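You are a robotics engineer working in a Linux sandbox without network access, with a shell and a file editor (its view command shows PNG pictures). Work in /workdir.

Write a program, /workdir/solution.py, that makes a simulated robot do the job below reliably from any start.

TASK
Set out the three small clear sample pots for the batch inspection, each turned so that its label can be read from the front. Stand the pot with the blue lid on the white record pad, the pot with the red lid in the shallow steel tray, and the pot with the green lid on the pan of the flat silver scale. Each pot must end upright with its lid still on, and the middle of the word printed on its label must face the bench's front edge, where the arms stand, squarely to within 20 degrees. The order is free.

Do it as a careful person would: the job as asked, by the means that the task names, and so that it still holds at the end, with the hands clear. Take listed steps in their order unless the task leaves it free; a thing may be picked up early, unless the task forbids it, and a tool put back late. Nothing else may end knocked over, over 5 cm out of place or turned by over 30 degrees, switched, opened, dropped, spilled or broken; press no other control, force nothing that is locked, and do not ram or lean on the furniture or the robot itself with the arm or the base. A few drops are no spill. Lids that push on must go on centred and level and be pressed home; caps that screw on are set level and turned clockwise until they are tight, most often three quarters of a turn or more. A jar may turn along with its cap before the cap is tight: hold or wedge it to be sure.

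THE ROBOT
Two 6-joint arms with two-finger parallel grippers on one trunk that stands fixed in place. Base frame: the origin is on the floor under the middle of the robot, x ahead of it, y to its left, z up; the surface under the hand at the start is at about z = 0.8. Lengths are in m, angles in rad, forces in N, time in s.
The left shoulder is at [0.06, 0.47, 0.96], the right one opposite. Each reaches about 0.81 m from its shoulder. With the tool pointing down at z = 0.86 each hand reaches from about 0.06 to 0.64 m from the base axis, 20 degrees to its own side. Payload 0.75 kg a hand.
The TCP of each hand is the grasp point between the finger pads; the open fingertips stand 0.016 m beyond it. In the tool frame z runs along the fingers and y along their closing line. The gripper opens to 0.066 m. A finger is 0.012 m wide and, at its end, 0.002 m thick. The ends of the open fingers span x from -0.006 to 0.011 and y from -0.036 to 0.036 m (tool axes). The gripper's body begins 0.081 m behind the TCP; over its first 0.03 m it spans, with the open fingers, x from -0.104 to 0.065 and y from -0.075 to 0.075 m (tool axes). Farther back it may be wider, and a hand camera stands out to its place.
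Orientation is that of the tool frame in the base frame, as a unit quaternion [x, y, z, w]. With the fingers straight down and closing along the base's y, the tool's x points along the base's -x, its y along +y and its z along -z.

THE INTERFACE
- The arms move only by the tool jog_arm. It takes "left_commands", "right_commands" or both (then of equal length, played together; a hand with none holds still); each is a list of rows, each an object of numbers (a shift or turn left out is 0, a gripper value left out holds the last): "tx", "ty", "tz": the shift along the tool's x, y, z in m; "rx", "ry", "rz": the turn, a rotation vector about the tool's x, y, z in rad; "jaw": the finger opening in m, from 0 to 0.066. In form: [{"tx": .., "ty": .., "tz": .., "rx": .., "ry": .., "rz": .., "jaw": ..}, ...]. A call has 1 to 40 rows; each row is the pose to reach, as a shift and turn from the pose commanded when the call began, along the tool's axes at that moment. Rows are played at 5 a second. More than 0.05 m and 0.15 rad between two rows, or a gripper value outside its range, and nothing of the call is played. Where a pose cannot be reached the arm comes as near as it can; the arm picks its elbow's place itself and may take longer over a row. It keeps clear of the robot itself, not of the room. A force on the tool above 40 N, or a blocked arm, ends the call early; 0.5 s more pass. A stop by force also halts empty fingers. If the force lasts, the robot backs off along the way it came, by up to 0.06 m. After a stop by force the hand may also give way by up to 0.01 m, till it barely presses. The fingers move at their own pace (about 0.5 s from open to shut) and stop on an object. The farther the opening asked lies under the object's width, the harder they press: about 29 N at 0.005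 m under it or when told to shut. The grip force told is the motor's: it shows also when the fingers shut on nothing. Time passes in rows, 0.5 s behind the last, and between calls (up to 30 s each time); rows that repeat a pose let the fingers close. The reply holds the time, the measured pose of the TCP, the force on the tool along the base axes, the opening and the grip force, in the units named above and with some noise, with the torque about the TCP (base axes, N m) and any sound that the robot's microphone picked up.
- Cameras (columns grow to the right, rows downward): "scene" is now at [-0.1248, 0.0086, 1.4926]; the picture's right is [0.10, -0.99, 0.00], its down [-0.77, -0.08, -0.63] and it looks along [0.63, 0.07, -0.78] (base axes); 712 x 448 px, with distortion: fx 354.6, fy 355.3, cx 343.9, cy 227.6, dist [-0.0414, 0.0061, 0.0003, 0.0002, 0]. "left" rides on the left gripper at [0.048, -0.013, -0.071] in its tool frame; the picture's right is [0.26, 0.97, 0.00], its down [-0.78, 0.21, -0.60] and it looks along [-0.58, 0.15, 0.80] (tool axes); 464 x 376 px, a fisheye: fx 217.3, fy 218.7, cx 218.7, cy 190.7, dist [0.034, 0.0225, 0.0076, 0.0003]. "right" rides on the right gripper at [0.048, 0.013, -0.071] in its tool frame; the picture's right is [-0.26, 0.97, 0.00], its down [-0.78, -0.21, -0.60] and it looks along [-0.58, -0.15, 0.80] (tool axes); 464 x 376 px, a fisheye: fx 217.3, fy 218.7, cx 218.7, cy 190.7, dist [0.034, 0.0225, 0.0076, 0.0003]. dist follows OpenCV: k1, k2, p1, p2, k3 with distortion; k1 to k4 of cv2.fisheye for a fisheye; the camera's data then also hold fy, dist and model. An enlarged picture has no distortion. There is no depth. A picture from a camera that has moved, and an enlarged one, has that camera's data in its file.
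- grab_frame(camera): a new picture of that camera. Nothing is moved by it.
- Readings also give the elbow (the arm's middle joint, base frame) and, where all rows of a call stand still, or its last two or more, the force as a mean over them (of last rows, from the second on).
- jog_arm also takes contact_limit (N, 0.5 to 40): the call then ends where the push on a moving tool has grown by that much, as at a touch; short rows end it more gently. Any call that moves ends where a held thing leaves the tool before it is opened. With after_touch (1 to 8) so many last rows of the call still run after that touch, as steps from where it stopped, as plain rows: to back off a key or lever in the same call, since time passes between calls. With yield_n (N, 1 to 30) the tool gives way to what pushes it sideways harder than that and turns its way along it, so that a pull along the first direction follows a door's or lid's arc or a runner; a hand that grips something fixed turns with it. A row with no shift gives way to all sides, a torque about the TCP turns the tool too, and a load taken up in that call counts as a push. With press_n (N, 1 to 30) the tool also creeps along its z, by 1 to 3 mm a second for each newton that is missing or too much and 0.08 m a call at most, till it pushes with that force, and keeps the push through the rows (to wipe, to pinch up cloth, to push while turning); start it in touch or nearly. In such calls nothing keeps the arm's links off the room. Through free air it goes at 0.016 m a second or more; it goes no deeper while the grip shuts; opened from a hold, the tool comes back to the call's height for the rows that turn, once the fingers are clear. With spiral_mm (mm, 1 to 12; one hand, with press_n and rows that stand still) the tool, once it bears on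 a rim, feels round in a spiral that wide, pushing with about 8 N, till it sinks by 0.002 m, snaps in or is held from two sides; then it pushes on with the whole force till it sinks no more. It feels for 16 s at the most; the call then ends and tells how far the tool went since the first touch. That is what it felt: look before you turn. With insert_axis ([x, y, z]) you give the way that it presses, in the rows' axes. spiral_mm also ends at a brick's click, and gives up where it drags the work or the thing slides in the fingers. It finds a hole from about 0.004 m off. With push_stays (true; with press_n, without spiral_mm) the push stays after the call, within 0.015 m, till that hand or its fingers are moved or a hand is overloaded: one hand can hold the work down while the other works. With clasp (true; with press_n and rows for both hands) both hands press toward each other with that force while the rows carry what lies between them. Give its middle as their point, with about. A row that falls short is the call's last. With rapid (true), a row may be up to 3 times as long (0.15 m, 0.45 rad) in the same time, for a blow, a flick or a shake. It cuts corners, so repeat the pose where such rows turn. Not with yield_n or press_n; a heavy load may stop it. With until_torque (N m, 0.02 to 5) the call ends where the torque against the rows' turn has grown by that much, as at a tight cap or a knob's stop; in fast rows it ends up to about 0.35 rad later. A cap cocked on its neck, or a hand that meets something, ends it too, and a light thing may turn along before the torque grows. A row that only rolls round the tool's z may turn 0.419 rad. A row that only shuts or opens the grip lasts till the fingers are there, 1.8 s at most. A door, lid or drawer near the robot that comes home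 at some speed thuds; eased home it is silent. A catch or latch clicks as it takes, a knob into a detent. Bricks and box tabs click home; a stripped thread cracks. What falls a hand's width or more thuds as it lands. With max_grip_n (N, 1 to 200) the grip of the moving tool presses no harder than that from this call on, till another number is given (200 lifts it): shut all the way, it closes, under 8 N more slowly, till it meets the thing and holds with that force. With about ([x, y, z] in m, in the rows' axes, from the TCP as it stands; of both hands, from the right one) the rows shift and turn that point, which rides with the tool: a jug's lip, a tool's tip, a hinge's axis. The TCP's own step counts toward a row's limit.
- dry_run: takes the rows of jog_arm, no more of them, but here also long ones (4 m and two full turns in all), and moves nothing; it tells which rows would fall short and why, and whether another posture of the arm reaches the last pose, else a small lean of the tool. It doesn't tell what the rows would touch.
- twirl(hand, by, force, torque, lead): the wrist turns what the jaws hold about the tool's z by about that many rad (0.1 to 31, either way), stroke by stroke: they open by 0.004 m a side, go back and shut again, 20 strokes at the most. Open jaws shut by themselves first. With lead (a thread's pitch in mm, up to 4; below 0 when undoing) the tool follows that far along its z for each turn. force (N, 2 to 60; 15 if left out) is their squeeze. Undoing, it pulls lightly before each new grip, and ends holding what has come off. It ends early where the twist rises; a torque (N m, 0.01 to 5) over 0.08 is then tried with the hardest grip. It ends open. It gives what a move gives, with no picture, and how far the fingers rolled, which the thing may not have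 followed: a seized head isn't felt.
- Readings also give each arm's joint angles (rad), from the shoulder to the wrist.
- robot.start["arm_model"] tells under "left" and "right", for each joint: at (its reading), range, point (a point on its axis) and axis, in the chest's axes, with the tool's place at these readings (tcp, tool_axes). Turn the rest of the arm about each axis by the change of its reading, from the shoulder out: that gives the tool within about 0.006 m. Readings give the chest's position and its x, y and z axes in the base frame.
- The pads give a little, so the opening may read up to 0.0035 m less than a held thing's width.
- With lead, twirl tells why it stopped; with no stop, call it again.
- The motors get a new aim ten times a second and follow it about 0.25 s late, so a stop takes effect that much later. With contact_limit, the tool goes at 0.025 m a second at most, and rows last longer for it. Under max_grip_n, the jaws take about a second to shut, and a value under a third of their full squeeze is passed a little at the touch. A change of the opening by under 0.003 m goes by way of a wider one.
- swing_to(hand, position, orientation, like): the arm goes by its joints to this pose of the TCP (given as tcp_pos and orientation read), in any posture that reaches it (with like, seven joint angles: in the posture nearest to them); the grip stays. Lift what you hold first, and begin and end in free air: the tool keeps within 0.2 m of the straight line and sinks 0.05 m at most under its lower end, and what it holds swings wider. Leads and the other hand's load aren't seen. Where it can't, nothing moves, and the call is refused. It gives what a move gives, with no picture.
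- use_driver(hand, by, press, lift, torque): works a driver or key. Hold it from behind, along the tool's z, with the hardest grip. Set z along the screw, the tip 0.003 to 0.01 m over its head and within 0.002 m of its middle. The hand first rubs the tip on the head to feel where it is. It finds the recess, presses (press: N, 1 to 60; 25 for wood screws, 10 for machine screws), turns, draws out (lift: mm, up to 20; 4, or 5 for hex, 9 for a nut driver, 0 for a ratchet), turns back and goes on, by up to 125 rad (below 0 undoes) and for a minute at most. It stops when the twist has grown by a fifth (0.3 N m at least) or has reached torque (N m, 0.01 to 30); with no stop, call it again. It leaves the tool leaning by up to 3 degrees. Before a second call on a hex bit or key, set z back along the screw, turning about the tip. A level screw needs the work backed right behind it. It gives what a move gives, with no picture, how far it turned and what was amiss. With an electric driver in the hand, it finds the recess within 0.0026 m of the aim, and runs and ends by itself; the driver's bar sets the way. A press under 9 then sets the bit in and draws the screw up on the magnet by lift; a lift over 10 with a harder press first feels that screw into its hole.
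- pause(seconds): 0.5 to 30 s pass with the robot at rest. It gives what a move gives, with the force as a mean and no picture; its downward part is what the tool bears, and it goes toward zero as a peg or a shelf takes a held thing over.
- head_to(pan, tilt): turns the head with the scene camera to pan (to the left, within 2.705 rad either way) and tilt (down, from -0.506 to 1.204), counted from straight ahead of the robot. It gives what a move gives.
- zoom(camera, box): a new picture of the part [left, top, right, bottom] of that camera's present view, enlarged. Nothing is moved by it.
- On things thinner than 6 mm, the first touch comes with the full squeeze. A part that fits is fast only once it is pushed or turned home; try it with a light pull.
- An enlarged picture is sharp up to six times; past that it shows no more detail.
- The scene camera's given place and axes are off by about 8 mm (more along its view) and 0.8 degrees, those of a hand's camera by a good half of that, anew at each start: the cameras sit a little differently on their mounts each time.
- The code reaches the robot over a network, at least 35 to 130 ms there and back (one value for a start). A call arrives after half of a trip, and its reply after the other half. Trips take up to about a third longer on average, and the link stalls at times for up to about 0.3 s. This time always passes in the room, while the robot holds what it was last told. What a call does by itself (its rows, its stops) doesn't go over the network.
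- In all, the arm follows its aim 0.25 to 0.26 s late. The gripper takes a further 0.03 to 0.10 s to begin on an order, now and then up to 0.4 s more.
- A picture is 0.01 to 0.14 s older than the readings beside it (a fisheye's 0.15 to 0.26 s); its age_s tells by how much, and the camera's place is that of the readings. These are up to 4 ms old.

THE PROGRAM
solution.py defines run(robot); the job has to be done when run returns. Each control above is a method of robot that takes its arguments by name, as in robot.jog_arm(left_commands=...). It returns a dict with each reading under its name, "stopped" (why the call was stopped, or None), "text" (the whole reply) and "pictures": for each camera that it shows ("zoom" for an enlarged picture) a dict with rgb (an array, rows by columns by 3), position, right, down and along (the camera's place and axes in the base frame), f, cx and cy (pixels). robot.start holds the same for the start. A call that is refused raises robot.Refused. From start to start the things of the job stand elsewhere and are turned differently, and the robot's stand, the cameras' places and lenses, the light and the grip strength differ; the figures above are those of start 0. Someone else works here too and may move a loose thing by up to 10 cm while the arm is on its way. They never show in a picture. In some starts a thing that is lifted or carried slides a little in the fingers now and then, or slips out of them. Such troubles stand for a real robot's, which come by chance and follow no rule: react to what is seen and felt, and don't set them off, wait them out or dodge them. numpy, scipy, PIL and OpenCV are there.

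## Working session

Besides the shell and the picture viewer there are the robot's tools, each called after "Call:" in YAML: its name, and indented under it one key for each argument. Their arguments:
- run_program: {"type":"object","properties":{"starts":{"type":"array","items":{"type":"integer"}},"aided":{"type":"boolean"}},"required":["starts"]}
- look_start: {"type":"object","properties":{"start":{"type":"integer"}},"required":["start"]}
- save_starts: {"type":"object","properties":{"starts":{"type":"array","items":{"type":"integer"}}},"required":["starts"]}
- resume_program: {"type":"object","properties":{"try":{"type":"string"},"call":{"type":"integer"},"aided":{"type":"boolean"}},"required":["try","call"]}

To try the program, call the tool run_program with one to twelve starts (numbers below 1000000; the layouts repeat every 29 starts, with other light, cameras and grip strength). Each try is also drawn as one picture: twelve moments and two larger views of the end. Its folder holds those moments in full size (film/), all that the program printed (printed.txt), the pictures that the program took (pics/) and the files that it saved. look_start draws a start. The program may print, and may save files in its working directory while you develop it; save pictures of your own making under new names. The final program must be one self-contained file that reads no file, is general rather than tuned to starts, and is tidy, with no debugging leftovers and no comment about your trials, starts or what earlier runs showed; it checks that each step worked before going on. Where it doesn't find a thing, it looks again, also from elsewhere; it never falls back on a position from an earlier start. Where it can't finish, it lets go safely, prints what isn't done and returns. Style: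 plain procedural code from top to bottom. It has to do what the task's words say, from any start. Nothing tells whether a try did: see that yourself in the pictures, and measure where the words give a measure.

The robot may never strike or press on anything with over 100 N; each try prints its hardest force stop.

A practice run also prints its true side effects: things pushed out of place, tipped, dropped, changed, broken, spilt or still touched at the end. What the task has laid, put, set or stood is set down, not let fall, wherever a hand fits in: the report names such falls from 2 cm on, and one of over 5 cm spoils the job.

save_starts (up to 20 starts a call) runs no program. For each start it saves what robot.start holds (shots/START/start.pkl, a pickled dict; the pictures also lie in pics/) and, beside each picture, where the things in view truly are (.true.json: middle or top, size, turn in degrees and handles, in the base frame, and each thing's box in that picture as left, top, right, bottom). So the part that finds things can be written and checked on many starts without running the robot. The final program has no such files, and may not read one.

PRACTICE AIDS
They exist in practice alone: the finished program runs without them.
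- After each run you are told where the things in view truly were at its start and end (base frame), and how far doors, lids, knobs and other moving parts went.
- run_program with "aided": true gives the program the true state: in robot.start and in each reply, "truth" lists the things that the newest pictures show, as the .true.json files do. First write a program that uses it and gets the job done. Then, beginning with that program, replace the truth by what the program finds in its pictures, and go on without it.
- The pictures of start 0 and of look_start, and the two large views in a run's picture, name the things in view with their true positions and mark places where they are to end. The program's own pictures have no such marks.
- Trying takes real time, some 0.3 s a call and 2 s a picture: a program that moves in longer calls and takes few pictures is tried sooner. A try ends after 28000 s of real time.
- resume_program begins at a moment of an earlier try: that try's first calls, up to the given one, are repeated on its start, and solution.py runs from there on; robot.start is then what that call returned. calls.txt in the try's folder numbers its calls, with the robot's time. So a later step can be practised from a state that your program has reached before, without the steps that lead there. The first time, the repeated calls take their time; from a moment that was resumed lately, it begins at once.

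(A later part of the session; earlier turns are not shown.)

```bash
cd /workdir; ls; ls dev; cat dev/mk.sh; cat dev/core_vision.py
```

```text
dev
pics
runs
shots
solution.py
start0
cm.py
core_motion.py
core_task.py
core_vision.py
lib.py
m1.png
m2.png
mk.sh
mont.py
summ.py
t_place.py
wrapper.py
cd /workdir/dev; cat core_vision.py core_motion.py core_task.py > cm.py; cat cm.py wrapper.py > ../solution.py; python3 -c "import cm"
import itertools

import cv2
import numpy as np
from scipy.spatial.transform import Rotation

UP = np.array([0.0, 0.0, 1.0])
BENCH_Z = 0.8

# The pots. Depths are counted down from the top of the lid.
POT_HEIGHT, POT_RADIUS = 0.086, 0.030
LID_RADIUS, LID_DEPTH = 0.0253, 0.0195
STRIPE_DEPTH, STRIPE_WIDTH, STRIPE_HALF_ANGLE = 0.0368, 0.0075, np.radians(120)
WORD_DEPTHS = (0.047, 0.060)
CHANNEL = {"red": 0, "green": 1, "blue": 2}


def unit(v):
    return v / (np.linalg.norm(v, axis=-1, keepdims=True) + 1e-12)


def wrap(angle):
    return (angle + np.pi) % (2 * np.pi) - np.pi


def heading(angle):
    return np.stack([np.cos(angle), np.sin(angle), np.zeros_like(angle)], -1)


def bearing(v):
    return np.arctan2(v[..., 1], v[..., 0])


def project(pic, points):
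    """Pixel places of points given in the base frame."""
    d = points - pic["position"]
    x, y, z = d @ pic["right"], d @ pic["down"], d @ pic["along"]
    k = pic.get("dist", np.zeros(4))
    if pic.get("model") == "fisheye":
        r = np.hypot(x, y) + 1e-9
        t = np.arctan2(r, z)
        scale = t * np.polyval([k[3], k[2], k[1], k[0], 1], t * t) / r
    else:
        z = np.maximum(z, 1e-3)
        scale = np.polyval([k[1], k[0], 1], (x * x + y * y) / (z * z)) / z
    return np.stack([pic["cx"] + pic["f"] * x * scale,
                     pic["cy"] + pic.get("fy", pic["f"]) * y * scale], -1)


def pixels(image, uv):
    """Values of an image at sub-pixel places; zero outside it."""
    flat = uv.reshape(-1, 2).astype(np.float32)
    padded = np.pad(flat, ((0, -len(flat) % 1024), (0, 0))).reshape(-1, 1024, 2)
    values = cv2.remap(image, padded, None, cv2.INTER_LINEAR)
    return values.reshape((-1,) + image.shape[2:])[:len(flat)].reshape(uv.shape[:-1] + image.shape[2:])


def blur(image, sigma):
    return cv2.GaussianBlur(image, (0, 0), sigma)


def grey(pic):
    return pic["rgb"].astype(np.float32).mean(2)


def colour_map(pic, colour):
    """How much each pixel has of a lid's colour, from 0 to 1, once the colour cast is taken out."""
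    rgb = blur(pic["rgb"].astype(np.float32), 0.7)
    some = rgb[::4, ::4].reshape(-1, 3)
    some = some[(some.min(1) > 50) & (some.max(1) < 245) & (some.min(1) > 0.55 * some.max(1))]
    if len(some) > 50:
        rgb = rgb / np.median(some / some.mean(1, keepdims=True), axis=0)
    own, rest = rgb[..., CHANNEL[colour]], np.delete(rgb, CHANNEL[colour], axis=2)
    purity = (own - rest.max(2)) / (own + 25)
    return np.clip((purity - 0.05) / 0.17, 0, 1).astype(np.float32)


def across(pic, image, outlines, gap):
    """Image values a few pixels inside and outside of outlines (..., points, 3)."""
    uv = project(pic, outlines)
    normal = unit(np.gradient(uv, axis=-2))[..., ::-1] * [gap, -gap]
    return pixels(image, uv + normal), pixels(image, uv - normal)


def climb(score, start, axes, step, finest=0.0002):
    """Coarse-to-fine search for the point with the best score(points, step)."""
    offsets = np.array(list(itertools.product(range(-2, 3), repeat=len(axes)))) @ np.array(axes)
    best = np.array(start, float)
    while True:
        values = score(best + offsets * step, step)
        best = best + offsets[values.argmax()] * step
        if step <= finest:
            return best, float(values.max())
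        step *= 0.65


def lid_outline(pic, tops):
    """Outline of an upright lid as this camera sees it, for each middle of its top."""
    to_camera = pic["position"] - tops
    limb = np.arccos(np.minimum(1, LID_RADIUS / (np.hypot(*to_camera.T[:2]) + 1e-9)))[:, None]
    far, side, near = np.linspace(0, 1, 26), np.linspace(0, 1, 5)[1:-1], np.linspace(0, 1, 16)
    angles = np.hstack([limb + far * 2 * (np.pi - limb), -limb + 0 * side,
                        limb * (2 * near - 1), limb + 0 * side])
    depths = LID_DEPTH * np.r_[0 * far, side, 1 + 0 * near, side[::-1]]
    rim = LID_RADIUS * heading(bearing(to_camera)[:, None] + angles)
    return tops[:, None] + rim - depths[:, None] * UP


def label_points(tops, angles, depth):
    return tops[..., None, :] + POT_RADIUS * heading(angles) - depth * UP


def fit_pot(pic, colour, guess, reach, near_view=False):
    """Find an upright pot within reach of a guess of its lid's top. Gives the top and a score from 0 to 1.

    A near view also measures the height; a far one takes it as known.
    """
    tint = colour_map(pic, colour)
    layers = np.dstack([tint, np.log(blur(grey(pic), 0.7) + 10)])
    per_metre = pic["f"] / np.linalg.norm(guess - pic["position"])

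    def score(tops, step):
        gap = max(1.5, 0.9 * step * per_metre)
        inside, outside = across(pic, layers, lid_outline(pic, tops), gap)
        shade = np.tanh(3 * np.abs(inside[..., 1] - outside[..., 1]))
        other_side = 1 - outside[..., 0] * (1 - 0.6 * shade)
        return (inside[..., 0] * other_side).mean(1)

    span = np.arange(-reach, reach + 1e-6, 0.004)
    heights = (-0.016, 0, 0.016) if near_view else (0,)
    tops = guess + np.stack(np.meshgrid(span, span, heights), -1).reshape(-1, 3)
    tops = tops[pixels(cv2.erode(tint, np.ones((5, 5))), project(pic, tops - 0.004 * UP)) > 0.5]
    if not len(tops):
        return guess, 0.0
    coarse = score(tops, 0.004)
    fits = []
    for _ in range(3):
        start = tops[coarse.argmax()]
        coarse[np.linalg.norm(tops - start, axis=1) < 0.02] = -1
        view = unit(start - pic["position"])
        side = unit(np.cross(view, pic["down"]))
        axes = [side, np.cross(view, side), 2.5 * view] if near_view else np.eye(3)[:2]
        fits.append(climb(score, start, axes, 0.002))
    return max(fits, key=lambda fit: fit[1])


def finger_outline(gap):
    """The edges of both fingertips as a hand's camera sees them, in tool axes: (edges, points, 3)."""
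    front = np.array([0.0085, gap / 2, 0.016])
    back = front - [0.012, 0, 0]
    along = np.linspace(0.1, 0.9, 8)[:, None]
    one = np.array([front + [0, 0.002, 0] + (1 - along) * 0.028 * [0.182, 0.443, -1],
                    front + along * (back - front),
                    back + along * 0.033 * [-0.274, 0.093, -1]])
    return np.vstack([one, one[:, ::-1] * [1, -1, 1]])


def fit_fingers(pic, tcp, axes, gap):
    """By how much the fingers seem shifted in a hand's picture (tool axes), and a score from 0 to 1."""
    light = np.log(blur(grey(pic), 0.7) + 40)
    outline = finger_outline(gap)

    def score(shifts, step):
        points = tcp + (outline + shifts[:, None, None]) @ axes.T
        inside, outside = across(pic, light, points, max(1.5, 2200 * step))
        return np.tanh(outside - inside).mean((1, 2))

    view = unit((tcp - pic["position"]) @ axes)
    side = unit(np.cross(view, [1, 0, 0]))
    return climb(score, np.zeros(3), [side, np.cross(view, side), 1.5 * view], 0.004)


WORD_HALF_ANGLE = {"blue": np.radians(69), "red": np.radians(69), "green": np.radians(33)}


def fit_label(pic, colour, top):
    """The bearing that the middle of a standing pot's word faces, and the share of the label that disagrees."""
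    angles = bearing(pic["position"] - top) + np.radians(np.arange(-72, 72.1, 0.5))

    def row(image, depth):
        return pixels(image, project(pic, label_points(top, angles, depth)))

    light = blur(grey(pic), 0.7)
    stripe = row(colour_map(pic, colour), STRIPE_DEPTH) > 0.5
    column = np.array([row(light, depth) for depth in np.linspace(*WORD_DEPTHS, 14)])
    paper = np.maximum(row(light, 0.043), row(light, 0.065))
    ink = (column.min(0) < 0.55 * paper) & stripe
    word = cv2.morphologyEx(np.pad(ink, 12).astype(np.uint8)[None], cv2.MORPH_CLOSE, np.ones((1, 21)))[0, 12:-12] > 0
    middles = np.radians(np.arange(0, 360, 0.5))
    off = np.abs(wrap(angles - middles[:, None]))
    wrong = 0.5 * ((off < STRIPE_HALF_ANGLE) != stripe).mean(1) + ((off < WORD_HALF_ANGLE[colour]) != word).mean(1)
    return bearing(heading(middles[wrong <= wrong.min() + 0.004]).mean(0)), float(wrong.min())


def box_lines(half_u, half_v, corner=0.0, middle=(0.0, 0.0)):
    u, v = middle
    return ([(u - half_u + corner, v + s * half_v, u + half_u - corner, v + s * half_v) for s in (-1, 1)]
            + [(u + s * half_u, v - half_v + corner, u + s * half_u, v + half_v - corner) for s in (-1, 1)])


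# The three places, drawn in their own axes as strokes (u0, v0, u1, v1): "edges" show as edges or fine
# lines, "dark" as dark bands, and "blank" as neither. "level" is the height at which the strokes lie,
# "floor" that on which a pot stands, at "spot", and "room" is how far from there it may stand.
PLACES = {
    "pad": dict(
        level=0.007, floor=0.008, spot=(0.0, 0.0), room=(0.035, 0.016), half=(0.074, 0.0525),
        edges=box_lines(0.074, 0.0525) + [(-0.065, v, 0.065, v) for v in (0.016, 0.003, -0.011, -0.024)],
        dark=[(-0.063, 0.040, 0.042, 0.040), (-0.065, 0.021, -0.026, 0.021), (-0.065, -0.018, -0.030, -0.018)],
        blank=[(-0.065, -0.039, 0.065, -0.039), (0.052, 0.028, 0.066, 0.044)]),
    "tray": dict(
        level=0.009, floor=0.003, spot=(0.0, 0.0), room=(0.040, 0.014), half=(0.085, 0.055),
        edges=box_lines(0.083, 0.053, 0.008),
        dark=box_lines(0.083, 0.053, 0.005),
        blank=box_lines(0.058, 0.028) + box_lines(0.108, 0.078)),
    "scale": dict(
        level=0.017, floor=0.018, spot=(0.0, 0.018), room=(0.030, 0.030), half=(0.085, 0.110),
        edges=box_lines(0.084, 0.109, 0.015) + box_lines(0.030, 0.0115, middle=(0.0, -0.0835)),
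        dark=box_lines(0.005, 0.005, middle=(0.055, -0.084)) + [(-0.020, 0.090, 0.020, 0.090)],
        blank=[(-0.065, 0.060, 0.065, 0.060), (-0.065, -0.050, 0.065, -0.050)]),
}
CELL = 0.0025


def bench_features(pic, low, high, z):
    """The bench from above as cells of (edge direction, twice over; darkness), and which cells are in view."""
    counts = np.round((np.array(high) - low) / CELL).astype(int) + 1
    xs, ys = (low[k] + CELL * (np.arange(2 * counts[k]) - 0.5) / 2 for k in (0, 1))
    points = np.stack(np.broadcast_arrays(xs[:, None], ys[None], z), -1)
    uv = project(pic, points)
    spread = np.linalg.norm(np.diff(uv, axis=1), axis=2).mean()
    view = pixels(blur(grey(pic), max(0.4, 0.4 * spread)), uv)
    light = np.log(blur(view, 0.6) + 20)
    black = view < 0.36 * np.percentile(view, 70)
    hidden = cv2.dilate(cv2.morphologyEx(black.astype(np.uint8), cv2.MORPH_OPEN, np.ones((9, 9))), np.ones((7, 7)))
    dx, dy = np.gradient(light)
    strength = 1 / (dx * dx + dy * dy + 0.015 ** 2)
    dark = np.tanh(4 * cv2.morphologyEx(light, cv2.MORPH_BLACKHAT, cv2.getStructuringElement(cv2.MORPH_ELLIPSE, (25, 25))))
    seen = (1 - hidden).astype(np.float32)
    layers = np.dstack([(dx * dx - dy * dy) * strength, 2 * dx * dy * strength, dark, np.ones_like(dark)]) * seen[..., None]
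    layers = blur(cv2.resize(layers.astype(np.float32), tuple(counts[::-1]), interpolation=cv2.INTER_AREA), 0.7)
    return np.ascontiguousarray(layers[..., :3]), np.ascontiguousarray(layers[..., 3])


def place_template(place, turn, radius):
    """What bench_features should show of a place that is turned so, and how much each cell counts."""
    template = np.zeros((2 * radius + 1, 2 * radius + 1, 4), np.float32)
    axes = heading(turn + np.array([0, np.pi / 2]))[:, :2]
    for kind in ("edges", "dark", "blank"):
        for stroke in place[kind]:
            a, b = np.reshape(stroke, (2, 2)) @ axes / CELL + radius
            normal = 2 * (bearing(b - a) + np.pi / 2)
            value = {"edges": [np.cos(normal), np.sin(normal), 0, 1], "dark": [0, 0, 1, 1], "blank": [0, 0, -0.7, 0]}[kind]
            cells = np.round(np.linspace(a, b, int(np.linalg.norm(b - a)) + 1)).astype(int)
            np.add.at(template, tuple(cells.T), value)
    template /= template[..., 3].sum()
    return np.ascontiguousarray(template[..., :3]), np.ascontiguousarray(template[..., 3])


def fit_place(pic, name, low, high, turns):
    """The best match of a place with its middle between two corners: middle, turn and score."""
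    place = PLACES[name]
    radius = int(0.14 / CELL)
    features, seen = bench_features(pic, low - radius * CELL, high + radius * CELL, BENCH_Z + place["level"])
    best = (low, 0.0, -1.0)
    for turn in turns:
        template, weight = place_template(place, turn, radius)
        match = cv2.matchTemplate(features, template, cv2.TM_CCORR)
        match /= np.sqrt(np.maximum(cv2.matchTemplate(seen, weight, cv2.TM_CCORR), 0.4))
        if match.max() > best[2]:
            best = (low + CELL * np.array(np.unravel_index(match.argmax(), match.shape)), turn, float(match.max()))
    return best
```

```bash
cd /workdir; cat dev/core_motion.py; cat dev/core_task.py; cat dev/wrapper.py; cat dev/lib.py; cat dev/t_place.py; cat dev/summ.py
```

```text
# ---------------------------------------------------------------- arms

TIP = np.array([0.0025, 0.0, 0.016])  # the point between the fingertips, in tool axes
JAW_OPEN = 0.066


def tool_axes(azimuth, lean):
    """Tool axes with the fingers leaning from straight down toward an azimuth, closing level."""
    return Rotation.from_euler("ZY", [azimuth, np.pi - lean]).as_matrix()


def turned(axis, angle):
    return Rotation.from_rotvec(np.asarray(axis) * angle).as_matrix()


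def make_arm(start, hand):
    model = start["arm_model"][hand]
    points = np.array(model["point"] + [model["tcp"]])[[1, 3, 5, 7]]
    arm = dict(hand=hand, shoulder=points[0] + start["chest position"],
               lengths=np.linalg.norm(np.diff(points, axis=0), axis=1),
               usual=start[hand + "_joint angles"], aim=None, mount=np.zeros(3), mount_score=0.0)
    read(arm, start)
    return arm


def read(arm, reply):
    """Note where the fingertips are after a call."""
    hand = arm["hand"]
    arm["axes"] = Rotation.from_quat(reply[hand + "_orientation"]).as_matrix()
    arm["tip"] = reply[hand + "_tcp_pos"] + arm["axes"] @ TIP
    arm["gap"] = reply[hand + "_finger_gap"]


def posture(arm, tip, axes):
    """The elbow-up posture that reaches a pose."""
    upper, fore, last = arm["lengths"]
    wrist = tip - axes @ (TIP + [0, 0, last]) - arm["shoulder"]
    span = np.linalg.norm(wrist)
    out = heading(bearing(wrist))
    rise = np.arcsin(wrist[2] / span) + np.arccos(np.clip((upper ** 2 + span ** 2 - fore ** 2) / (2 * upper * span), -1, 1))
    opening = np.arccos(np.clip((upper ** 2 + fore ** 2 - span ** 2) / (2 * upper * fore), -1, 1))
    elbow = upper * (np.cos(rise) * out + np.sin(rise) * UP)
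    hinge, forearm = np.cross(out, UP), unit(wrist - elbow)
    wrist_hinge = unit(np.cross(axes[:, 2], forearm))
    return dict(span=span, out=wrist @ out, hinge=hinge, elbow=arm["shoulder"] + elbow, angles=np.array([rise, opening]),
                bend=np.arccos(np.clip(forearm @ axes[:, 2], -1, 1)),
                twist=np.arccos(np.clip(hinge @ wrist_hinge, -1, 1)),
                roll=np.arctan2(wrist_hinge @ axes[:, 0], -wrist_hinge @ axes[:, 1]))


def lag_band(pose):
    """How far shoulder and elbow stay below their aim: least (while they sink) and most (while they rise)."""
    return np.array([0.003, 0.0]), np.array([0.097 * pose["out"], 0.016])


def raised(arm, tip, axes, lag):
    """The pose that results if shoulder and elbow rise by these two angles."""
    pose = posture(arm, tip, axes)
    for pivot, angle in ((pose["elbow"], lag[1]), (arm["shoulder"], lag[0])):
        turn = turned(pose["hinge"], angle)
        tip, axes = pivot + turn @ (tip - pivot), turn @ axes
    return tip, axes


def present_lag(arm):
    pose = posture(arm, arm["tip"], arm["axes"])
    if arm["aim"] is None:
        arm["aim"] = raised(arm, arm["tip"], arm["axes"], np.mean(lag_band(pose), 0))
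    return posture(arm, *arm["aim"])["angles"] - pose["angles"]


def play(robot, arm, aims, jaw=None):
    """Play aims (tip, axes) as rows. Tells whether all were played."""
    for first in range(0, len(aims), 40):
        part = aims[first:first + 40]
        tip0, axes0 = arm["aim"]
        rows = []
        for tip, axes in part:
            shift = axes0.T @ ((tip - axes @ TIP) - (tip0 - axes0 @ TIP))
            turn = Rotation.from_matrix(axes0.T @ axes).as_rotvec()
            rows.append(dict(zip(("tx", "ty", "tz", "rx", "ry", "rz"), map(float, np.r_[shift, turn]))))
            if jaw is not None:
                rows[-1]["jaw"] = float(jaw)
        reply = robot.jog_arm(**{arm["hand"] + "_commands": rows})
        read(arm, reply)
        arm["aim"] = None if reply["stopped"] else part[-1]
        if reply["stopped"]:
            return False
    return True


def move(robot, arm, tips, axes=None, pace=0.02):
    """Take the fingertips through these points while the tool turns to these axes.

    The rows lead the wanted path by the angles that shoulder and elbow will lag behind.
    """
    lag = present_lag(arm)
    tip0, axes0 = arm["tip"], arm["axes"]
    led_tip, led_axes = raised(arm, tip0, axes0, lag)
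    rest_shift, rest_turn = arm["aim"][0] - led_tip, arm["aim"][1] @ led_axes.T
    corners = np.vstack([tip0, tips])
    covered = np.r_[0, np.cumsum(np.linalg.norm(np.diff(corners, axis=0), axis=1) + 1e-9)]
    turn = np.zeros(3) if axes is None else Rotation.from_matrix(axes @ axes0.T).as_rotvec()
    count = int(max(1.5 * covered[-1] / pace, 1.5 * np.linalg.norm(turn) / 0.09, 1)) + 1
    pose = posture(arm, tip0, axes0)
    least, most = lag_band(pose)
    excess = np.maximum(lag - most, 0)
    aims = []
    for k in range(1, count + 1):
        share = (k / count) ** 2 * (3 - 2 * k / count)
        tip = np.array([np.interp(share * covered[-1], covered, c) for c in corners.T])
        now = turned(turn, share) @ axes0
        before, pose = pose, posture(arm, tip, now)
        least, most = lag_band(pose)
        change = np.clip(8 * (pose["angles"] - before["angles"]), -0.03, 0.03)
        lag = np.clip(lag + change, np.minimum(least, lag), most + excess)
        tip, now = raised(arm, tip, now, lag)
        aims.append((tip + rest_shift, rest_turn @ now))
    return play(robot, arm, aims + aims[-1:])


def set_jaw(robot, arm, jaw, rows=2):
    present_lag(arm)
    return play(robot, arm, [arm["aim"]] * rows, jaw)


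def swing(robot, arm, tip, axes):
    """Go to a pose through free air."""
    reply = robot.swing_to(hand=arm["hand"], position=list(map(float, tip - axes @ TIP)),
                           orientation=list(map(float, Rotation.from_matrix(axes).as_quat())), like=arm["usual"])
    read(arm, reply)
    arm["aim"] = None if reply["stopped"] else (tip, axes)
    return not reply["stopped"]


# ---------------------------------------------------------------- the job

GOALS = {"blue": "pad", "red": "tray", "green": "scale"}
FRONT = np.pi
WORK_LOW, WORK_HIGH = np.array([0.20, -0.45]), np.array([0.70, 0.45])
GRIP_DEPTH = 0.012
CARRY = 0.033


def zoom(robot, view, low, high):
    """An enlarged picture from the head of the box between two corners."""
    uv = project(view, np.array(list(itertools.product(*zip(low, high)))))
    size = view["rgb"].shape[1::-1]
    box = np.r_[np.clip(uv.min(0), 0, np.subtract(size, 8)), np.clip(uv.max(0), 8, size)]
    return robot.zoom(camera="scene", box=[int(b) for b in box])["pictures"]["zoom"]


def park(robot, arm):
    if arm["tip"][2] < BENCH_Z + 0.19:
        move(robot, arm, [np.r_[arm["tip"][:2], BENCH_Z + 0.2]], pace=0.03)
    swing(robot, arm, np.r_[arm["shoulder"][:2] + [0.19, 0], BENCH_Z + 0.27], tool_axes(0, 0))


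def reachable(arm, tip, axes):
    pose = posture(arm, tip, axes)
    ok = 0.2 < pose["span"] < 0.592 and 0.35 < pose["bend"] < 2.0 and pose["twist"] < 1.9 and abs(pose["roll"]) < 2.7
    return pose["span"] if ok else None


def back_off(axes, height):
    return -axes[:, 2] * height / max(-axes[2, 2], 0.6)


def plan_grip(arms, source, target, turn):
    best = None
    for arm, share, lean, swing_by in itertools.product(arms, (1, 0), np.radians(np.arange(10, 56, 5)), np.radians(np.arange(-90, 91, 15))):
        azimuth = bearing(source - arm["shoulder"]) + swing_by
        first, last = tool_axes(azimuth, lean), tool_axes(azimuth + share * turn, lean)
        spans = []
        for tip, axes in ((source, first), (source + 0.05 * UP, first), (target, last), (target + 0.05 * UP, last)):
            spans.append(reachable(arm, tip, axes))
            if spans[-1] is None:
                break
        else:
            cost = abs(lean - 0.3) + 0.15 * swing_by ** 2 + 8 * max(0, max(spans) - 0.555) + 3 * (1 - share)
            if best is None or cost < best[0]:
                best = (cost, arm, first, last)
    return best and best[1:]


def hand_look(robot, arm, colour, guess, reach):
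    reply = robot.grab_frame(camera=arm["hand"])
    pic = dict(reply["pictures"][arm["hand"]])
    if arm["gap"] > 0.06:
        shift, score = fit_fingers(pic, arm["tip"] - arm["axes"] @ TIP, arm["axes"], arm["gap"])
        print("  fingers", shift.round(4), round(score, 2))
        if score > arm["mount_score"]:
            arm["mount"], arm["mount_score"] = shift, score
    pic["position"] = pic["position"] - arm["axes"] @ arm["mount"]
    top, score = fit_pot(pic, colour, guess, reach, near_view=True)
    print("  lid", top.round(4), round(score, 2), "tip->grip", (arm["axes"].T @ (top - GRIP_DEPTH * UP - arm["tip"])).round(4))
    return top, score


def run(robot):
    arms = [make_arm(robot.start, hand) for hand in ("left", "right")]
    for arm in arms:
        park(robot, arm)
    robot.head_to(pan=0.0, tilt=0.87)
    view = robot.grab_frame(camera="scene")["pictures"]["scene"]
    for colour, name in GOALS.items():
        wide = zoom(robot, view, np.r_[WORK_LOW, BENCH_Z], np.r_[WORK_HIGH, BENCH_Z + 0.05])
        spot = true_spot(robot, name)
        top, score = fit_pot(wide, colour, np.array([0.45, 0, BENCH_Z + POT_HEIGHT]), 0.3)
        close = zoom(robot, view, top - [0.04, 0.04, 0.09], top + [0.04, 0.04, 0.0])
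        top, score2 = fit_pot(close, colour, top, 0.012)
        word, wrong = fit_label(close, colour, top)
        print(colour, top.round(4), round(score, 2), round(score2, 2), np.degrees(word).round(1), round(wrong, 3))
        zoom(robot, view, spot - [0.11, 0.11, 0], spot + [0.11, 0.11, 0])
        goal = spot + POT_HEIGHT * UP
        arm, first, last = plan_grip(arms, top - GRIP_DEPTH * UP, goal - GRIP_DEPTH * UP, wrap(FRONT - word))
        print("  plan", arm["hand"], np.degrees([bearing(first[:, 2]), np.arccos(-first[2, 2]), bearing(last[:, 2])]).round())
        grip = top - GRIP_DEPTH * UP
        swing(robot, arm, grip + back_off(first, 0.05) + [-0.03, 0, 0.08], first)
        move(robot, arm, [grip + back_off(first, 0.05)], first)
        top, score = hand_look(robot, arm, colour, top, 0.12)
        for height in (0.022, 0.0, 0.0):
            want = top - GRIP_DEPTH * UP + back_off(first, height)
            if np.abs(want - arm["tip"]).max() < 0.0025:
                break
            move(robot, arm, [want], first, pace=0.012)
            print("  miss", (arm["tip"] - want).round(4), present_lag(arm).round(3))
            top, score = hand_look(robot, arm, colour, top, 0.02)
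        set_jaw(robot, arm, 0.0, 5)
        print("  gap", arm["gap"])
        hand_look(robot, arm, colour, top, 0.012)
        picked = arm["tip"]
        move(robot, arm, [picked + CARRY * UP], pace=0.012)
        print("  lifted", (arm["tip"] - picked).round(4), arm["gap"], present_lag(arm).round(3))
        hand_look(robot, arm, colour, top + arm["tip"] - picked, 0.012)
        spot = true_spot(robot, name)
        down = np.r_[spot[:2], picked[2] + spot[2] - BENCH_Z]
        over = np.r_[spot[:2], picked[2] + CARRY]
        ok = move(robot, arm, [over], last)
        print("  over", ok, (arm["tip"] - over).round(4), arm["gap"], present_lag(arm).round(3))
        hand_look(robot, arm, colour, arm["tip"] + GRIP_DEPTH * UP, 0.012)
        zoom(robot, view, spot - [0.11, 0.11, 0], spot + [0.11, 0.11, 0.08])
        spot = true_spot(robot, name)
        if np.abs(spot[:2] - down[:2]).max() > 0.005:
            print("  TARGET MOVED", spot[:2] - down[:2])
            down[:2] = spot[:2]
            move(robot, arm, [np.r_[spot[:2], over[2]]])
        goal = spot + POT_HEIGHT * UP
        move(robot, arm, [down + 0.008 * UP], pace=0.01)
        for k in range(8):
            print("  down", (arm["tip"] - down).round(4), present_lag(arm).round(3))
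            if present_lag(arm)[0] < -0.005:
                break
            play(robot, arm, [(arm["aim"][0] - 0.004 * UP, arm["aim"][1])] * 2)
        print("  down", (arm["tip"] - down).round(4), present_lag(arm).round(3))
        arm_aim = raised(arm, arm["tip"], arm["axes"], np.array([0.008, 0.004]))
        play(robot, arm, [arm_aim] * 2)
        print("  eased", (arm["tip"] - down).round(4), present_lag(arm).round(3))
        set_jaw(robot, arm, JAW_OPEN, 4)
        print("  open", (arm["tip"] - down).round(4), present_lag(arm).round(3))
        hand_look(robot, arm, colour, arm["tip"] + GRIP_DEPTH * UP, 0.012)
        move(robot, arm, [arm["tip"] + back_off(last, 0.05)], pace=0.012)
        park(robot, arm)
        close = zoom(robot, view, goal - [0.06, 0.06, 0.09], goal + [0.06, 0.06, 0.0])
        top, score = fit_pot(close, colour, goal, 0.04)
        word, wrong = fit_label(close, colour, top)
        print("  end", top.round(4), round(score, 2), np.degrees(wrap(word - FRONT)).round(1), round(wrong, 3))
    zoom(robot, view, np.r_[WORK_LOW, BENCH_Z], np.r_[WORK_HIGH, BENCH_Z + 0.05])


# ======== development wrapper (not part of the final program) ========
import pickle as _pickle, builtins as _b, traceback as _tb
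_LINES = []
def print(*a):
    _LINES.append("[%d] " % len(_LOG) + " ".join(map(str, a)))
_LOG = []
_TRUTH = {}
class _Proxy:
    def __init__(self, robot):
        self._r = robot; self.start = robot.start; self.Refused = robot.Refused
        for t in robot.start.get("truth") or []: _TRUTH[t["name"]] = t
    def __getattr__(self, name):
        f = getattr(self._r, name)
        def call(**kw):
            r = f(**kw)
            for t in r.get("truth") or []: _TRUTH[t["name"]] = t
            rec = {k: v for k, v in r.items() if k != "pictures"}
            rec["pictures"] = {c: {k: v for k, v in p.items() if k != "rgb"} for c, p in (r.get("pictures") or {}).items()}
            _LOG.append((name, kw, rec))
            if r.get("stopped"): print("STOPPED", name, r["stopped"])
            for line in r["text"].split("\n"):
                if "sound" in line.lower() or "heard" in line.lower(): print("SOUND", line)
            return r
        return call
def true_spot(robot, name):
    t = _TRUTH[{"pad": "batch record pad", "tray": "steel tray", "scale": "check scale pan"}[name]]
    return np.r_[(t.get("centre") or t["top"])[:2], BENCH_Z + PLACES[name]["floor"]]
_run = run
def run(robot):
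    try:
        _run(_Proxy(robot))
    except Exception:
        _b.print(_tb.format_exc()); _LINES.append(_tb.format_exc())
    finally:
        _pickle.dump(_LOG, open("log.pkl", "wb")); open("trace.txt", "w").write("\n".join(_LINES) + "\n")
        if _LINES: _b.print(_LINES[-1])
import cv2, numpy as np, json, pickle, glob, os, sys
from scipy.spatial.transform import Rotation as Rot
from mont import montage
def load(path):
    p=json.load(open(path[:-4]+'.json'))
    for k in ['position','right','down','along','dist']:
        if k in p: p[k]=np.array(p[k],float)
    p['rgb']=cv2.imread(path)[...,::-1].copy()
    return p
def truth(s):
    T={}
    for c in ['scene','left','right']:
        for t in json.load(open(f'/workdir/shots/{s%29}/pics/000_{c}.true.json'))['things']: T[t['name']]=t
    return T
def proj(p,X):
    d=np.asarray(X,float)-p['position']
    x,y,z=d@p['right'],d@p['down'],d@p['along']
    if p.get('model')=='fisheye':
        r=np.hypot(x,y)+1e-12; t=np.arctan2(r,z); k=p['dist']
        s=t*(1+k[0]*t**2+k[1]*t**4+k[2]*t**6+k[3]*t**8)/r
    else:
        s=1/z
        if p.get('model')=='radial':
            r2=(x*x+y*y)*s*s; s=s*(1+p['dist'][0]*r2+p['dist'][1]*r2*r2)
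    return np.stack([p['cx']+p['f']*x*s,p['cy']+p.get('fy',p['f'])*y*s],-1)
def samp(p,X,img=None):
    uv=proj(p,X).astype(np.float32)
    return cv2.remap(p['rgb'] if img is None else img,uv[...,0],uv[...,1],cv2.INTER_LINEAR)
def circ(c,r,z,n=120):
    a=np.linspace(0,2*np.pi,n)
    return np.c_[c[0]+r*np.cos(a),c[1]+r*np.sin(a),np.full(n,z)]
def fk(M,q):
    R=np.eye(3); t=np.zeros(3)
    for a,p,d in zip(M['axis'],M['point'],np.array(q)-M['at']):
        if not any(a): continue
        r=Rot.from_rotvec(np.array(a)*d).as_matrix(); p=np.array(p)
        t=t+R@(p-r@p); R=R@r
    return R@M['tcp']+t+[0,0,.96], R@np.array(M['tool_axes']).T
def ik(M,P,R,q0):
    from scipy.optimize import least_squares
    def f(x):
        p,r=fk(M,np.insert(x,2,0)); return np.r_[p-P,.2*Rot.from_matrix(r@R.T).as_rotvec()]
    return np.insert(least_squares(f,np.delete(q0,2)).x,2,0)
from lib import *
import core_vision as C, time
np.set_printoptions(precision=1,suppress=True,linewidth=170)
N={'pad':'batch record pad','tray':'steel tray','scale':'check scale'}
for s in range(29):
    p=load(f'../shots/{s}/pics/000_scene.png'); T=truth(s); out=[]; t=time.time()
    for n in N:
        c,a,sc=C.fit_place(p,n,np.array([.2,-.45]),np.array([.6,.45]),np.radians(np.arange(0,360 if n!='tray' else 180,4)))
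        e=(c-T[N[n]]['centre'][:2])*1000; da=(np.degrees(a)-T[N[n]]['yaw']+90)%(180 if n=='tray' else 360)-90
        out.append('%s %5.0f %5.0f %4.0f  %.2f %s'%(n,*e,da,sc,'BAD' if np.hypot(*e)>40 else '   '))
    print('%2d'%s,' | '.join(out),'%.1f'%(time.time()-t))
import pickle,sys,glob,numpy as np,re
N=['retain pot','reject pot','quality sample pot','batch record pad','steel tray','check scale','blue sample rack']
def events(d):
    log=pickle.load(open(d+'/log.pkl','rb')); last={}
    held=False
    for i,(name,kw,r) in enumerate(log):
        gaps=[r.get(h+'_finger_gap') for h in('left','right')]
        for t in r.get('truth') or []:
            if t['name'] in N:
                c=np.array(t['centre']); o=last.get(t['name'])
                if o is not None and (np.linalg.norm(c-o[0])>.003 or abs((t['yaw']-o[1]+180)%360-180)>3 or abs(t['tilt']-o[2])>3):
                    print('   call',o[3],'->',i+1,t['name'],o[0],'->',c,'yaw',o[1],'->',t['yaw'],'tilt',t['tilt'])
                last[t['name']]=(c,t['yaw'],t['tilt'],i+1)
if __name__=='__main__':
    for d in sys.argv[1:]: print(d); events(d)
```

```bash
cd /workdir; ls runs runs/007_start6 runs/007_start6/pics; cat runs/007_start6/trace.txt; cat runs/007_start6/printed.txt | head -60; cat shots/0/pics/000_scene.true.json | head -c 5000
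```

```text
runs:
003_start0
004_start0
005_start0
006_start0
007_start1
007_start11
007_start12
007_start14
007_start2
007_start20
007_start25
007_start3
007_start6
007_start9

runs/007_start6:
calls.txt
film
film.png
log.pkl
pics
printed.txt
solution.py
trace.txt

runs/007_start6/pics:
000_left.json
000_left.png
000_right.json
000_right.png
000_scene.json
000_scene.png
006_scene.json
006_scene.png
007_zoom.json
007_zoom.png
008_zoom.json
008_zoom.png
009_zoom.json
009_zoom.png
013_left.json
013_left.png
015_left.json
015_left.png
017_left.json
017_left.png
020_left.json
020_left.png
022_left.json
022_left.png
024_left.json
024_left.png
027_left.json
027_left.png
028_zoom.json
028_zoom.png
037_left.json
037_left.png
042_zoom.json
042_zoom.png
043_zoom.json
043_zoom.png
044_zoom.json
044_zoom.png
045_zoom.json
045_zoom.png
049_right.json
049_right.png
051_right.json
051_right.png
054_right.json
054_right.png
056_right.json
056_right.png
058_right.json
058_right.png
061_right.json
061_right.png
062_zoom.json
062_zoom.png
068_right.json
068_right.png
073_zoom.json
073_zoom.png
074_zoom.json
074_zoom.png
075_zoom.json
075_zoom.png
076_zoom.json
076_zoom.png
080_right.json
080_right.png
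082_right.json
082_right.png
084_right.json
084_right.png
087_right.json
087_right.png
089_right.json
089_right.png
092_right.json
092_right.png
093_zoom.json
093_zoom.png
104_right.json
104_right.png
109_zoom.json
109_zoom.png
110_zoom.json
110_zoom.png
[7] blue [0.5216 0.1443 0.886 ] 0.79 0.67 -124.0 0.0
[8]   plan left [-35.  15. -91.]
[11]   fingers [-0.0009 -0.0002 -0.0028] 0.58
[11]   lid [0.53   0.1514 0.884 ] 0.9 tip->grip [-0.0044  0.0136  0.052 ]
[12]   miss [ 0.001  -0.0005 -0.0008] [0.008 0.01 ]
[13]   fingers [-0.0007 -0.0001 -0.0029] 0.57
[13]   lid [0.5304 0.1512 0.8845] 0.89 tip->grip [ 0.0003 -0.0002  0.0214]
[14]   miss [-0.0005  0.0004 -0.0028] [0.008 0.002]
[15]   fingers [-0.0007 -0.0004 -0.0031] 0.57
[15]   lid [0.5307 0.1508 0.8846] 0.9 tip->grip [-0.0018 -0.0002 -0.0025]
[16]   miss [ 0.002  -0.0004 -0.0002] [0.037 0.015]
[17]   fingers [-0.0011 -0.0002 -0.0031] 0.57
[17]   lid [0.531  0.1506 0.885 ] 0.89 tip->grip [ 0.0012 -0.0009 -0.0009]
[18]   gap 0.049
[19]   lid [0.5327 0.1518 0.886 ] 0.86 tip->grip [ 0.0026  0.0001 -0.0004]
[20]   lifted [ 0.0013 -0.0013  0.0326] 0.049 [0.054 0.011]
[21]   lid [0.534  0.1508 0.9187] 0.9 tip->grip [ 0.0027  0.0005 -0.0006]
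[22]   over True [0.0007 0.0004 0.0003] 0.049 [ 0.036 -0.   ]
[23]   lid [0.3699 0.2682 0.9192] 0.89 tip->grip [ 0.0028  0.0001 -0.0003]
[25]   down [-0.0005  0.0011  0.0094] [-0.001  0.   ]
[26]   down [0.0001 0.0013 0.0051] [ 0.003 -0.005]
[27]   down [-0.0003  0.0009  0.0015] [ 0.001 -0.003]
[28]   down [ 0.0002  0.0003 -0.0009] [-0.002 -0.005]
[29]   down [ 0.0008 -0.0002 -0.0014] [-0.008 -0.009]
[29]   down [ 0.0008 -0.0002 -0.0014] [-0.008 -0.009]
[30]   eased [ 0.001  -0.0004 -0.0013] [0.007 0.005]
[31]   open [ 0.0008 -0.0004 -0.0013] [0.007 0.005]
[32]   fingers [-0.0011 -0.0005 -0.0025] 0.66
[32]   lid [0.3702 0.2675 0.8928] 0.97 tip->grip [ 0.0029  0.0004 -0.0006]
[36]   end [0.3624 0.2611 0.894 ] 0.92 -2.0 0.021
[38] red [ 0.5621 -0.0447  0.886 ] 0.93 0.91 125.5 0.009
[39]   plan right [40. 35. 95.]
[42]   fingers [-0.0004 -0.0005 -0.0019] 0.51
[42]   lid [ 0.5668 -0.0407  0.8951] 0.97 tip->grip [-0.0098 -0.0039  0.0566]
[43]   miss [ 0.0013  0.0003 -0.0012] [0.008 0.011]
[44]   fingers [-0.0008 -0.0008 -0.0017] 0.53
[44]   lid [ 0.568  -0.0409  0.8933] 0.94 tip->grip [ 0.0008 -0.0003  0.0272]
[45]   miss [-0.0004 -0.0002 -0.003 ] [0.008 0.013]
[46]   fingers [-0.0003 -0.0004 -0.0025] 0.61
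[46]   lid [ 0.5691 -0.0413  0.8913] 0.87 tip->grip [-0.0014 -0.0011 -0.0002]
[47]   gap 0.0495
[48]   lid [ 0.5684 -0.0399  0.8915] 0.78 tip->grip [-0.0013  0.0004 -0.0002]
[49]   lifted [0.0005 0.0002 0.0329] 0.0495 [0.056 0.011]
[50]   lid [ 0.5693 -0.0398  0.9244] 0.78 tip->grip [-0.0015  0.      0.    ]
[51]   over True [ 0.0046 -0.0018  0.0022] 0.0492 [0.041 0.004]
[52]   lid [ 0.3643 -0.0284  0.9163] 0.9 tip->grip [0.0035 0.0003 0.0092]
[54]   down [-0.0004 -0.0005  0.0121] [-0.002 -0.008]
[55]   down [-0.0002  0.0008  0.0116] [-0.009 -0.006]
[55]   down [-0.0002  0.0008  0.0116] [-0.009 -0.006]
[56]   eased [-0.0003  0.001   0.0118] [0.008 0.003]
[57]   open [-0.0002  0.0008  0.0115] [0.009 0.003]
[58]   fingers [-0.0006  0.0003 -0.0021] 0.56
[58]   lid [ 0.3586 -0.0306  0.8964] 0.91 tip->grip [0.007  0.0016 0.0057]
[62]   end [ 0.3497 -0.0355  0.889 ] 0.92 -1.2 0.007
[64] green [ 0.6172 -0.1608  0.886 ] 0.98 0.92 -124.5 0.033
[65]   plan right [ 29.  30. -26.]
[68]   fingers [-0.0004 -0.0009 -0.0021] 0.53
[68]   lid [ 0.6254 -0.1557  0.8905] 0.97 tip->grip [-0.0097 -0.003   0.0578]
[69]   miss [ 0.      0.0011 -0.0009] [0.002 0.022]
[70]   fingers [ 0.     -0.0008 -0.0024] 0.51
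[70]   lid [ 0.625  -0.1569  0.8905] 0.94 tip->grip [ 0.001  -0.0018  0.0239]
[71]   miss [ 0.     -0.0011 -0.0013] [0.004 0.022]
[72]   fingers [-0.0002 -0.0007 -0.0023] 0.54
[72]   lid [ 0.6254 -0.158   0.89  ] 0.87 tip->grip [-0.0006 -0.0002 -0.0005]
[73]   gap 0.0496
[74]   lid [ 0.6262 -0.1578  0.8902] 0.82 tip->grip [ 0.0005 -0.0004 -0.0004]
[75]   lifted [0.002  0.0006 0.034 ] 0.0496 [0.052 0.017]
[76]   lid [ 0.628  -0.1571  0.9243] 0.81 tip->grip [ 0.0004 -0.0003 -0.0006]
[77]   over True [ 0.0017 -0.0004 -0.0013] 0.0496 [ 0.041 -0.003]
[78]   lid [ 0.44   -0.2613  0.9213] 0.83 tip->grip [-0.0004 -0.0007  0.0007]
[80]   down [-0.0018 -0.0002  0.007 ] [ 0.006 -0.005]
[81]   down [-0.0023 -0.001   0.0036] [ 0.005 -0.004]
[82]   down [-0.0019 -0.0006 -0.0007] [ 0.007 -0.006]
[83]   down [-0.0021 -0.0008 -0.0052] [ 0.007 -0.005]
[84]   down [-0.0018 -0.0006 -0.007 ] [ 0.003 -0.006]
[85]   down [-0.0007 -0.001  -0.0077] [-0.003 -0.007]
[86]   down [ 0.0011 -0.0013 -0.0082] [-0.007 -0.011]
[86]   down [ 0.0011 -0.0013 -0.0082] [-0.007 -0.011]
[87]   eased [ 0.0015 -0.0016 -0.008 ] [0.008 0.005]
[88]   open [ 0.0014 -0.0015 -0.0082] [0.008 0.004]
[89]   fingers [-0.0007 -0.0007 -0.0021] 0.67
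[89]   lid [ 0.4423 -0.2633  0.8985] 0.88 tip->grip [-0.0022 -0.0002  0.0029]
[93]   end [ 0.4418 -0.2669  0.904 ] 0.94 -0.3 0.003
[93]   end [ 0.4418 -0.2669  0.904 ] 0.94 -0.3 0.003
{"time_s": 0.0, "things": [{"name": "retain pot", "centre": [0.48, 0.15, 0.841], "size": [0.06, 0.06, 0.083], "yaw": -35.0, "tilt": 0, "foot_top_z": [0.8, 0.883], "box": [299, 196, 324, 222]}, {"name": "batch record pad", "centre": [0.296, 0.15, 0.804], "size": [0.148, 0.105, 0.008], "yaw": 153.0, "tilt": 0, "foot_top_z": [0.8, 0.808], "box": [261, 241, 337, 311]}, {"name": "reject pot", "centre": [0.52, -0.04, 0.841], "size": [0.06, 0.06, 0.083], "yaw": -145.0, "tilt": 0, "foot_top_z": [0.8, 0.883], "box": [375, 190, 399, 216]}, {"name": "steel tray", "centre": [0.364, -0.05, 0.809], "size": [0.17, 0.11, 0.018], "yaw": 57.0, "tilt": 0, "foot_top_z": [0.8, 0.818], "box": [347, 223, 430, 290]}, {"name": "quality sample pot", "centre": [0.575, -0.157, 0.841], "size": [0.06, 0.06, 0.083], "yaw": -35.0, "tilt": 0, "foot_top_z": [0.8, 0.883], "box": [423, 189, 443, 205]}, {"name": "check scale pan", "top": [0.388, -0.26, 0.818], "size": [0.146, 0.14], "yaw": -90.0}, {"name": "blue pot lid", "centre": [0.48, 0.15, 0.879], "size": [0.051, 0.051, 0.015], "yaw": -35.0, "tilt": 0, "foot_top_z": [0.871, 0.886], "box": [299, 185, 321, 202]}, {"name": "green capped syringe", "centre": [0.575, 0.17, 0.837], "size": [0.017, 0.017, 0.064], "yaw": -90.0, "tilt": 0, "foot_top_z": [0.805, 0.869]}, {"name": "grey capped syringe", "centre": [0.575, 0.195, 0.837], "size": [0.017, 0.017, 0.064], "yaw": -90.0, "tilt": 0, "foot_top_z": [0.805, 0.869], "box": [298, 171, 304, 187]}, {"name": "blue sample rack", "centre": [0.575, 0.22, 0.817], "size": [0.14, 0.048, 0.035], "yaw": -90.0, "tilt": 0, "foot_top_z": [0.8,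 0.835], "box": [267, 170, 319, 193]}, {"name": "red pot lid", "centre": [0.52, -0.04, 0.879], "size": [0.051, 0.051, 0.015], "yaw": -145.0, "tilt": 0, "foot_top_z": [0.871, 0.886], "box": [378, 178, 399, 197]}, {"name": "check scale", "centre": [0.37, -0.26, 0.809], "size": [0.17, 0.22, 0.018], "yaw": -90.0, "tilt": 0, "foot_top_z": [0.8, 0.818], "box": [439, 221, 524, 306]}, {"name": "check scale tare button", "centre": [0.284, -0.315, 0.819], "handles": [[0.284, -0.315, 0.821]], "moves": "slides", "axis": [0.0, 0.0, -1.0], "now": -0.0, "shut_open": [0.0, 0.002], "box": [506, 289, 514, 297]}, {"name": "green pot lid", "centre": [0.575, -0.157, 0.879], "size": [0.051, 0.051, 0.015], "yaw": -35.0, "tilt": 0, "foot_top_z": [0.871, 0.886]}, {"name": "syringe", "centre": [0.733, 0.083, 0.884], "size": [0.017, 0.017, 0.064], "yaw": -90.0, "tilt": 0, "foot_top_z": [0.852, 0.916]}, {"name": "syringe", "centre": [0.733, 0.049, 0.884], "size": [0.017, 0.017, 0.064], "yaw": -90.0, "tilt": 0, "foot_top_z": [0.852, 0.916]}]}
```

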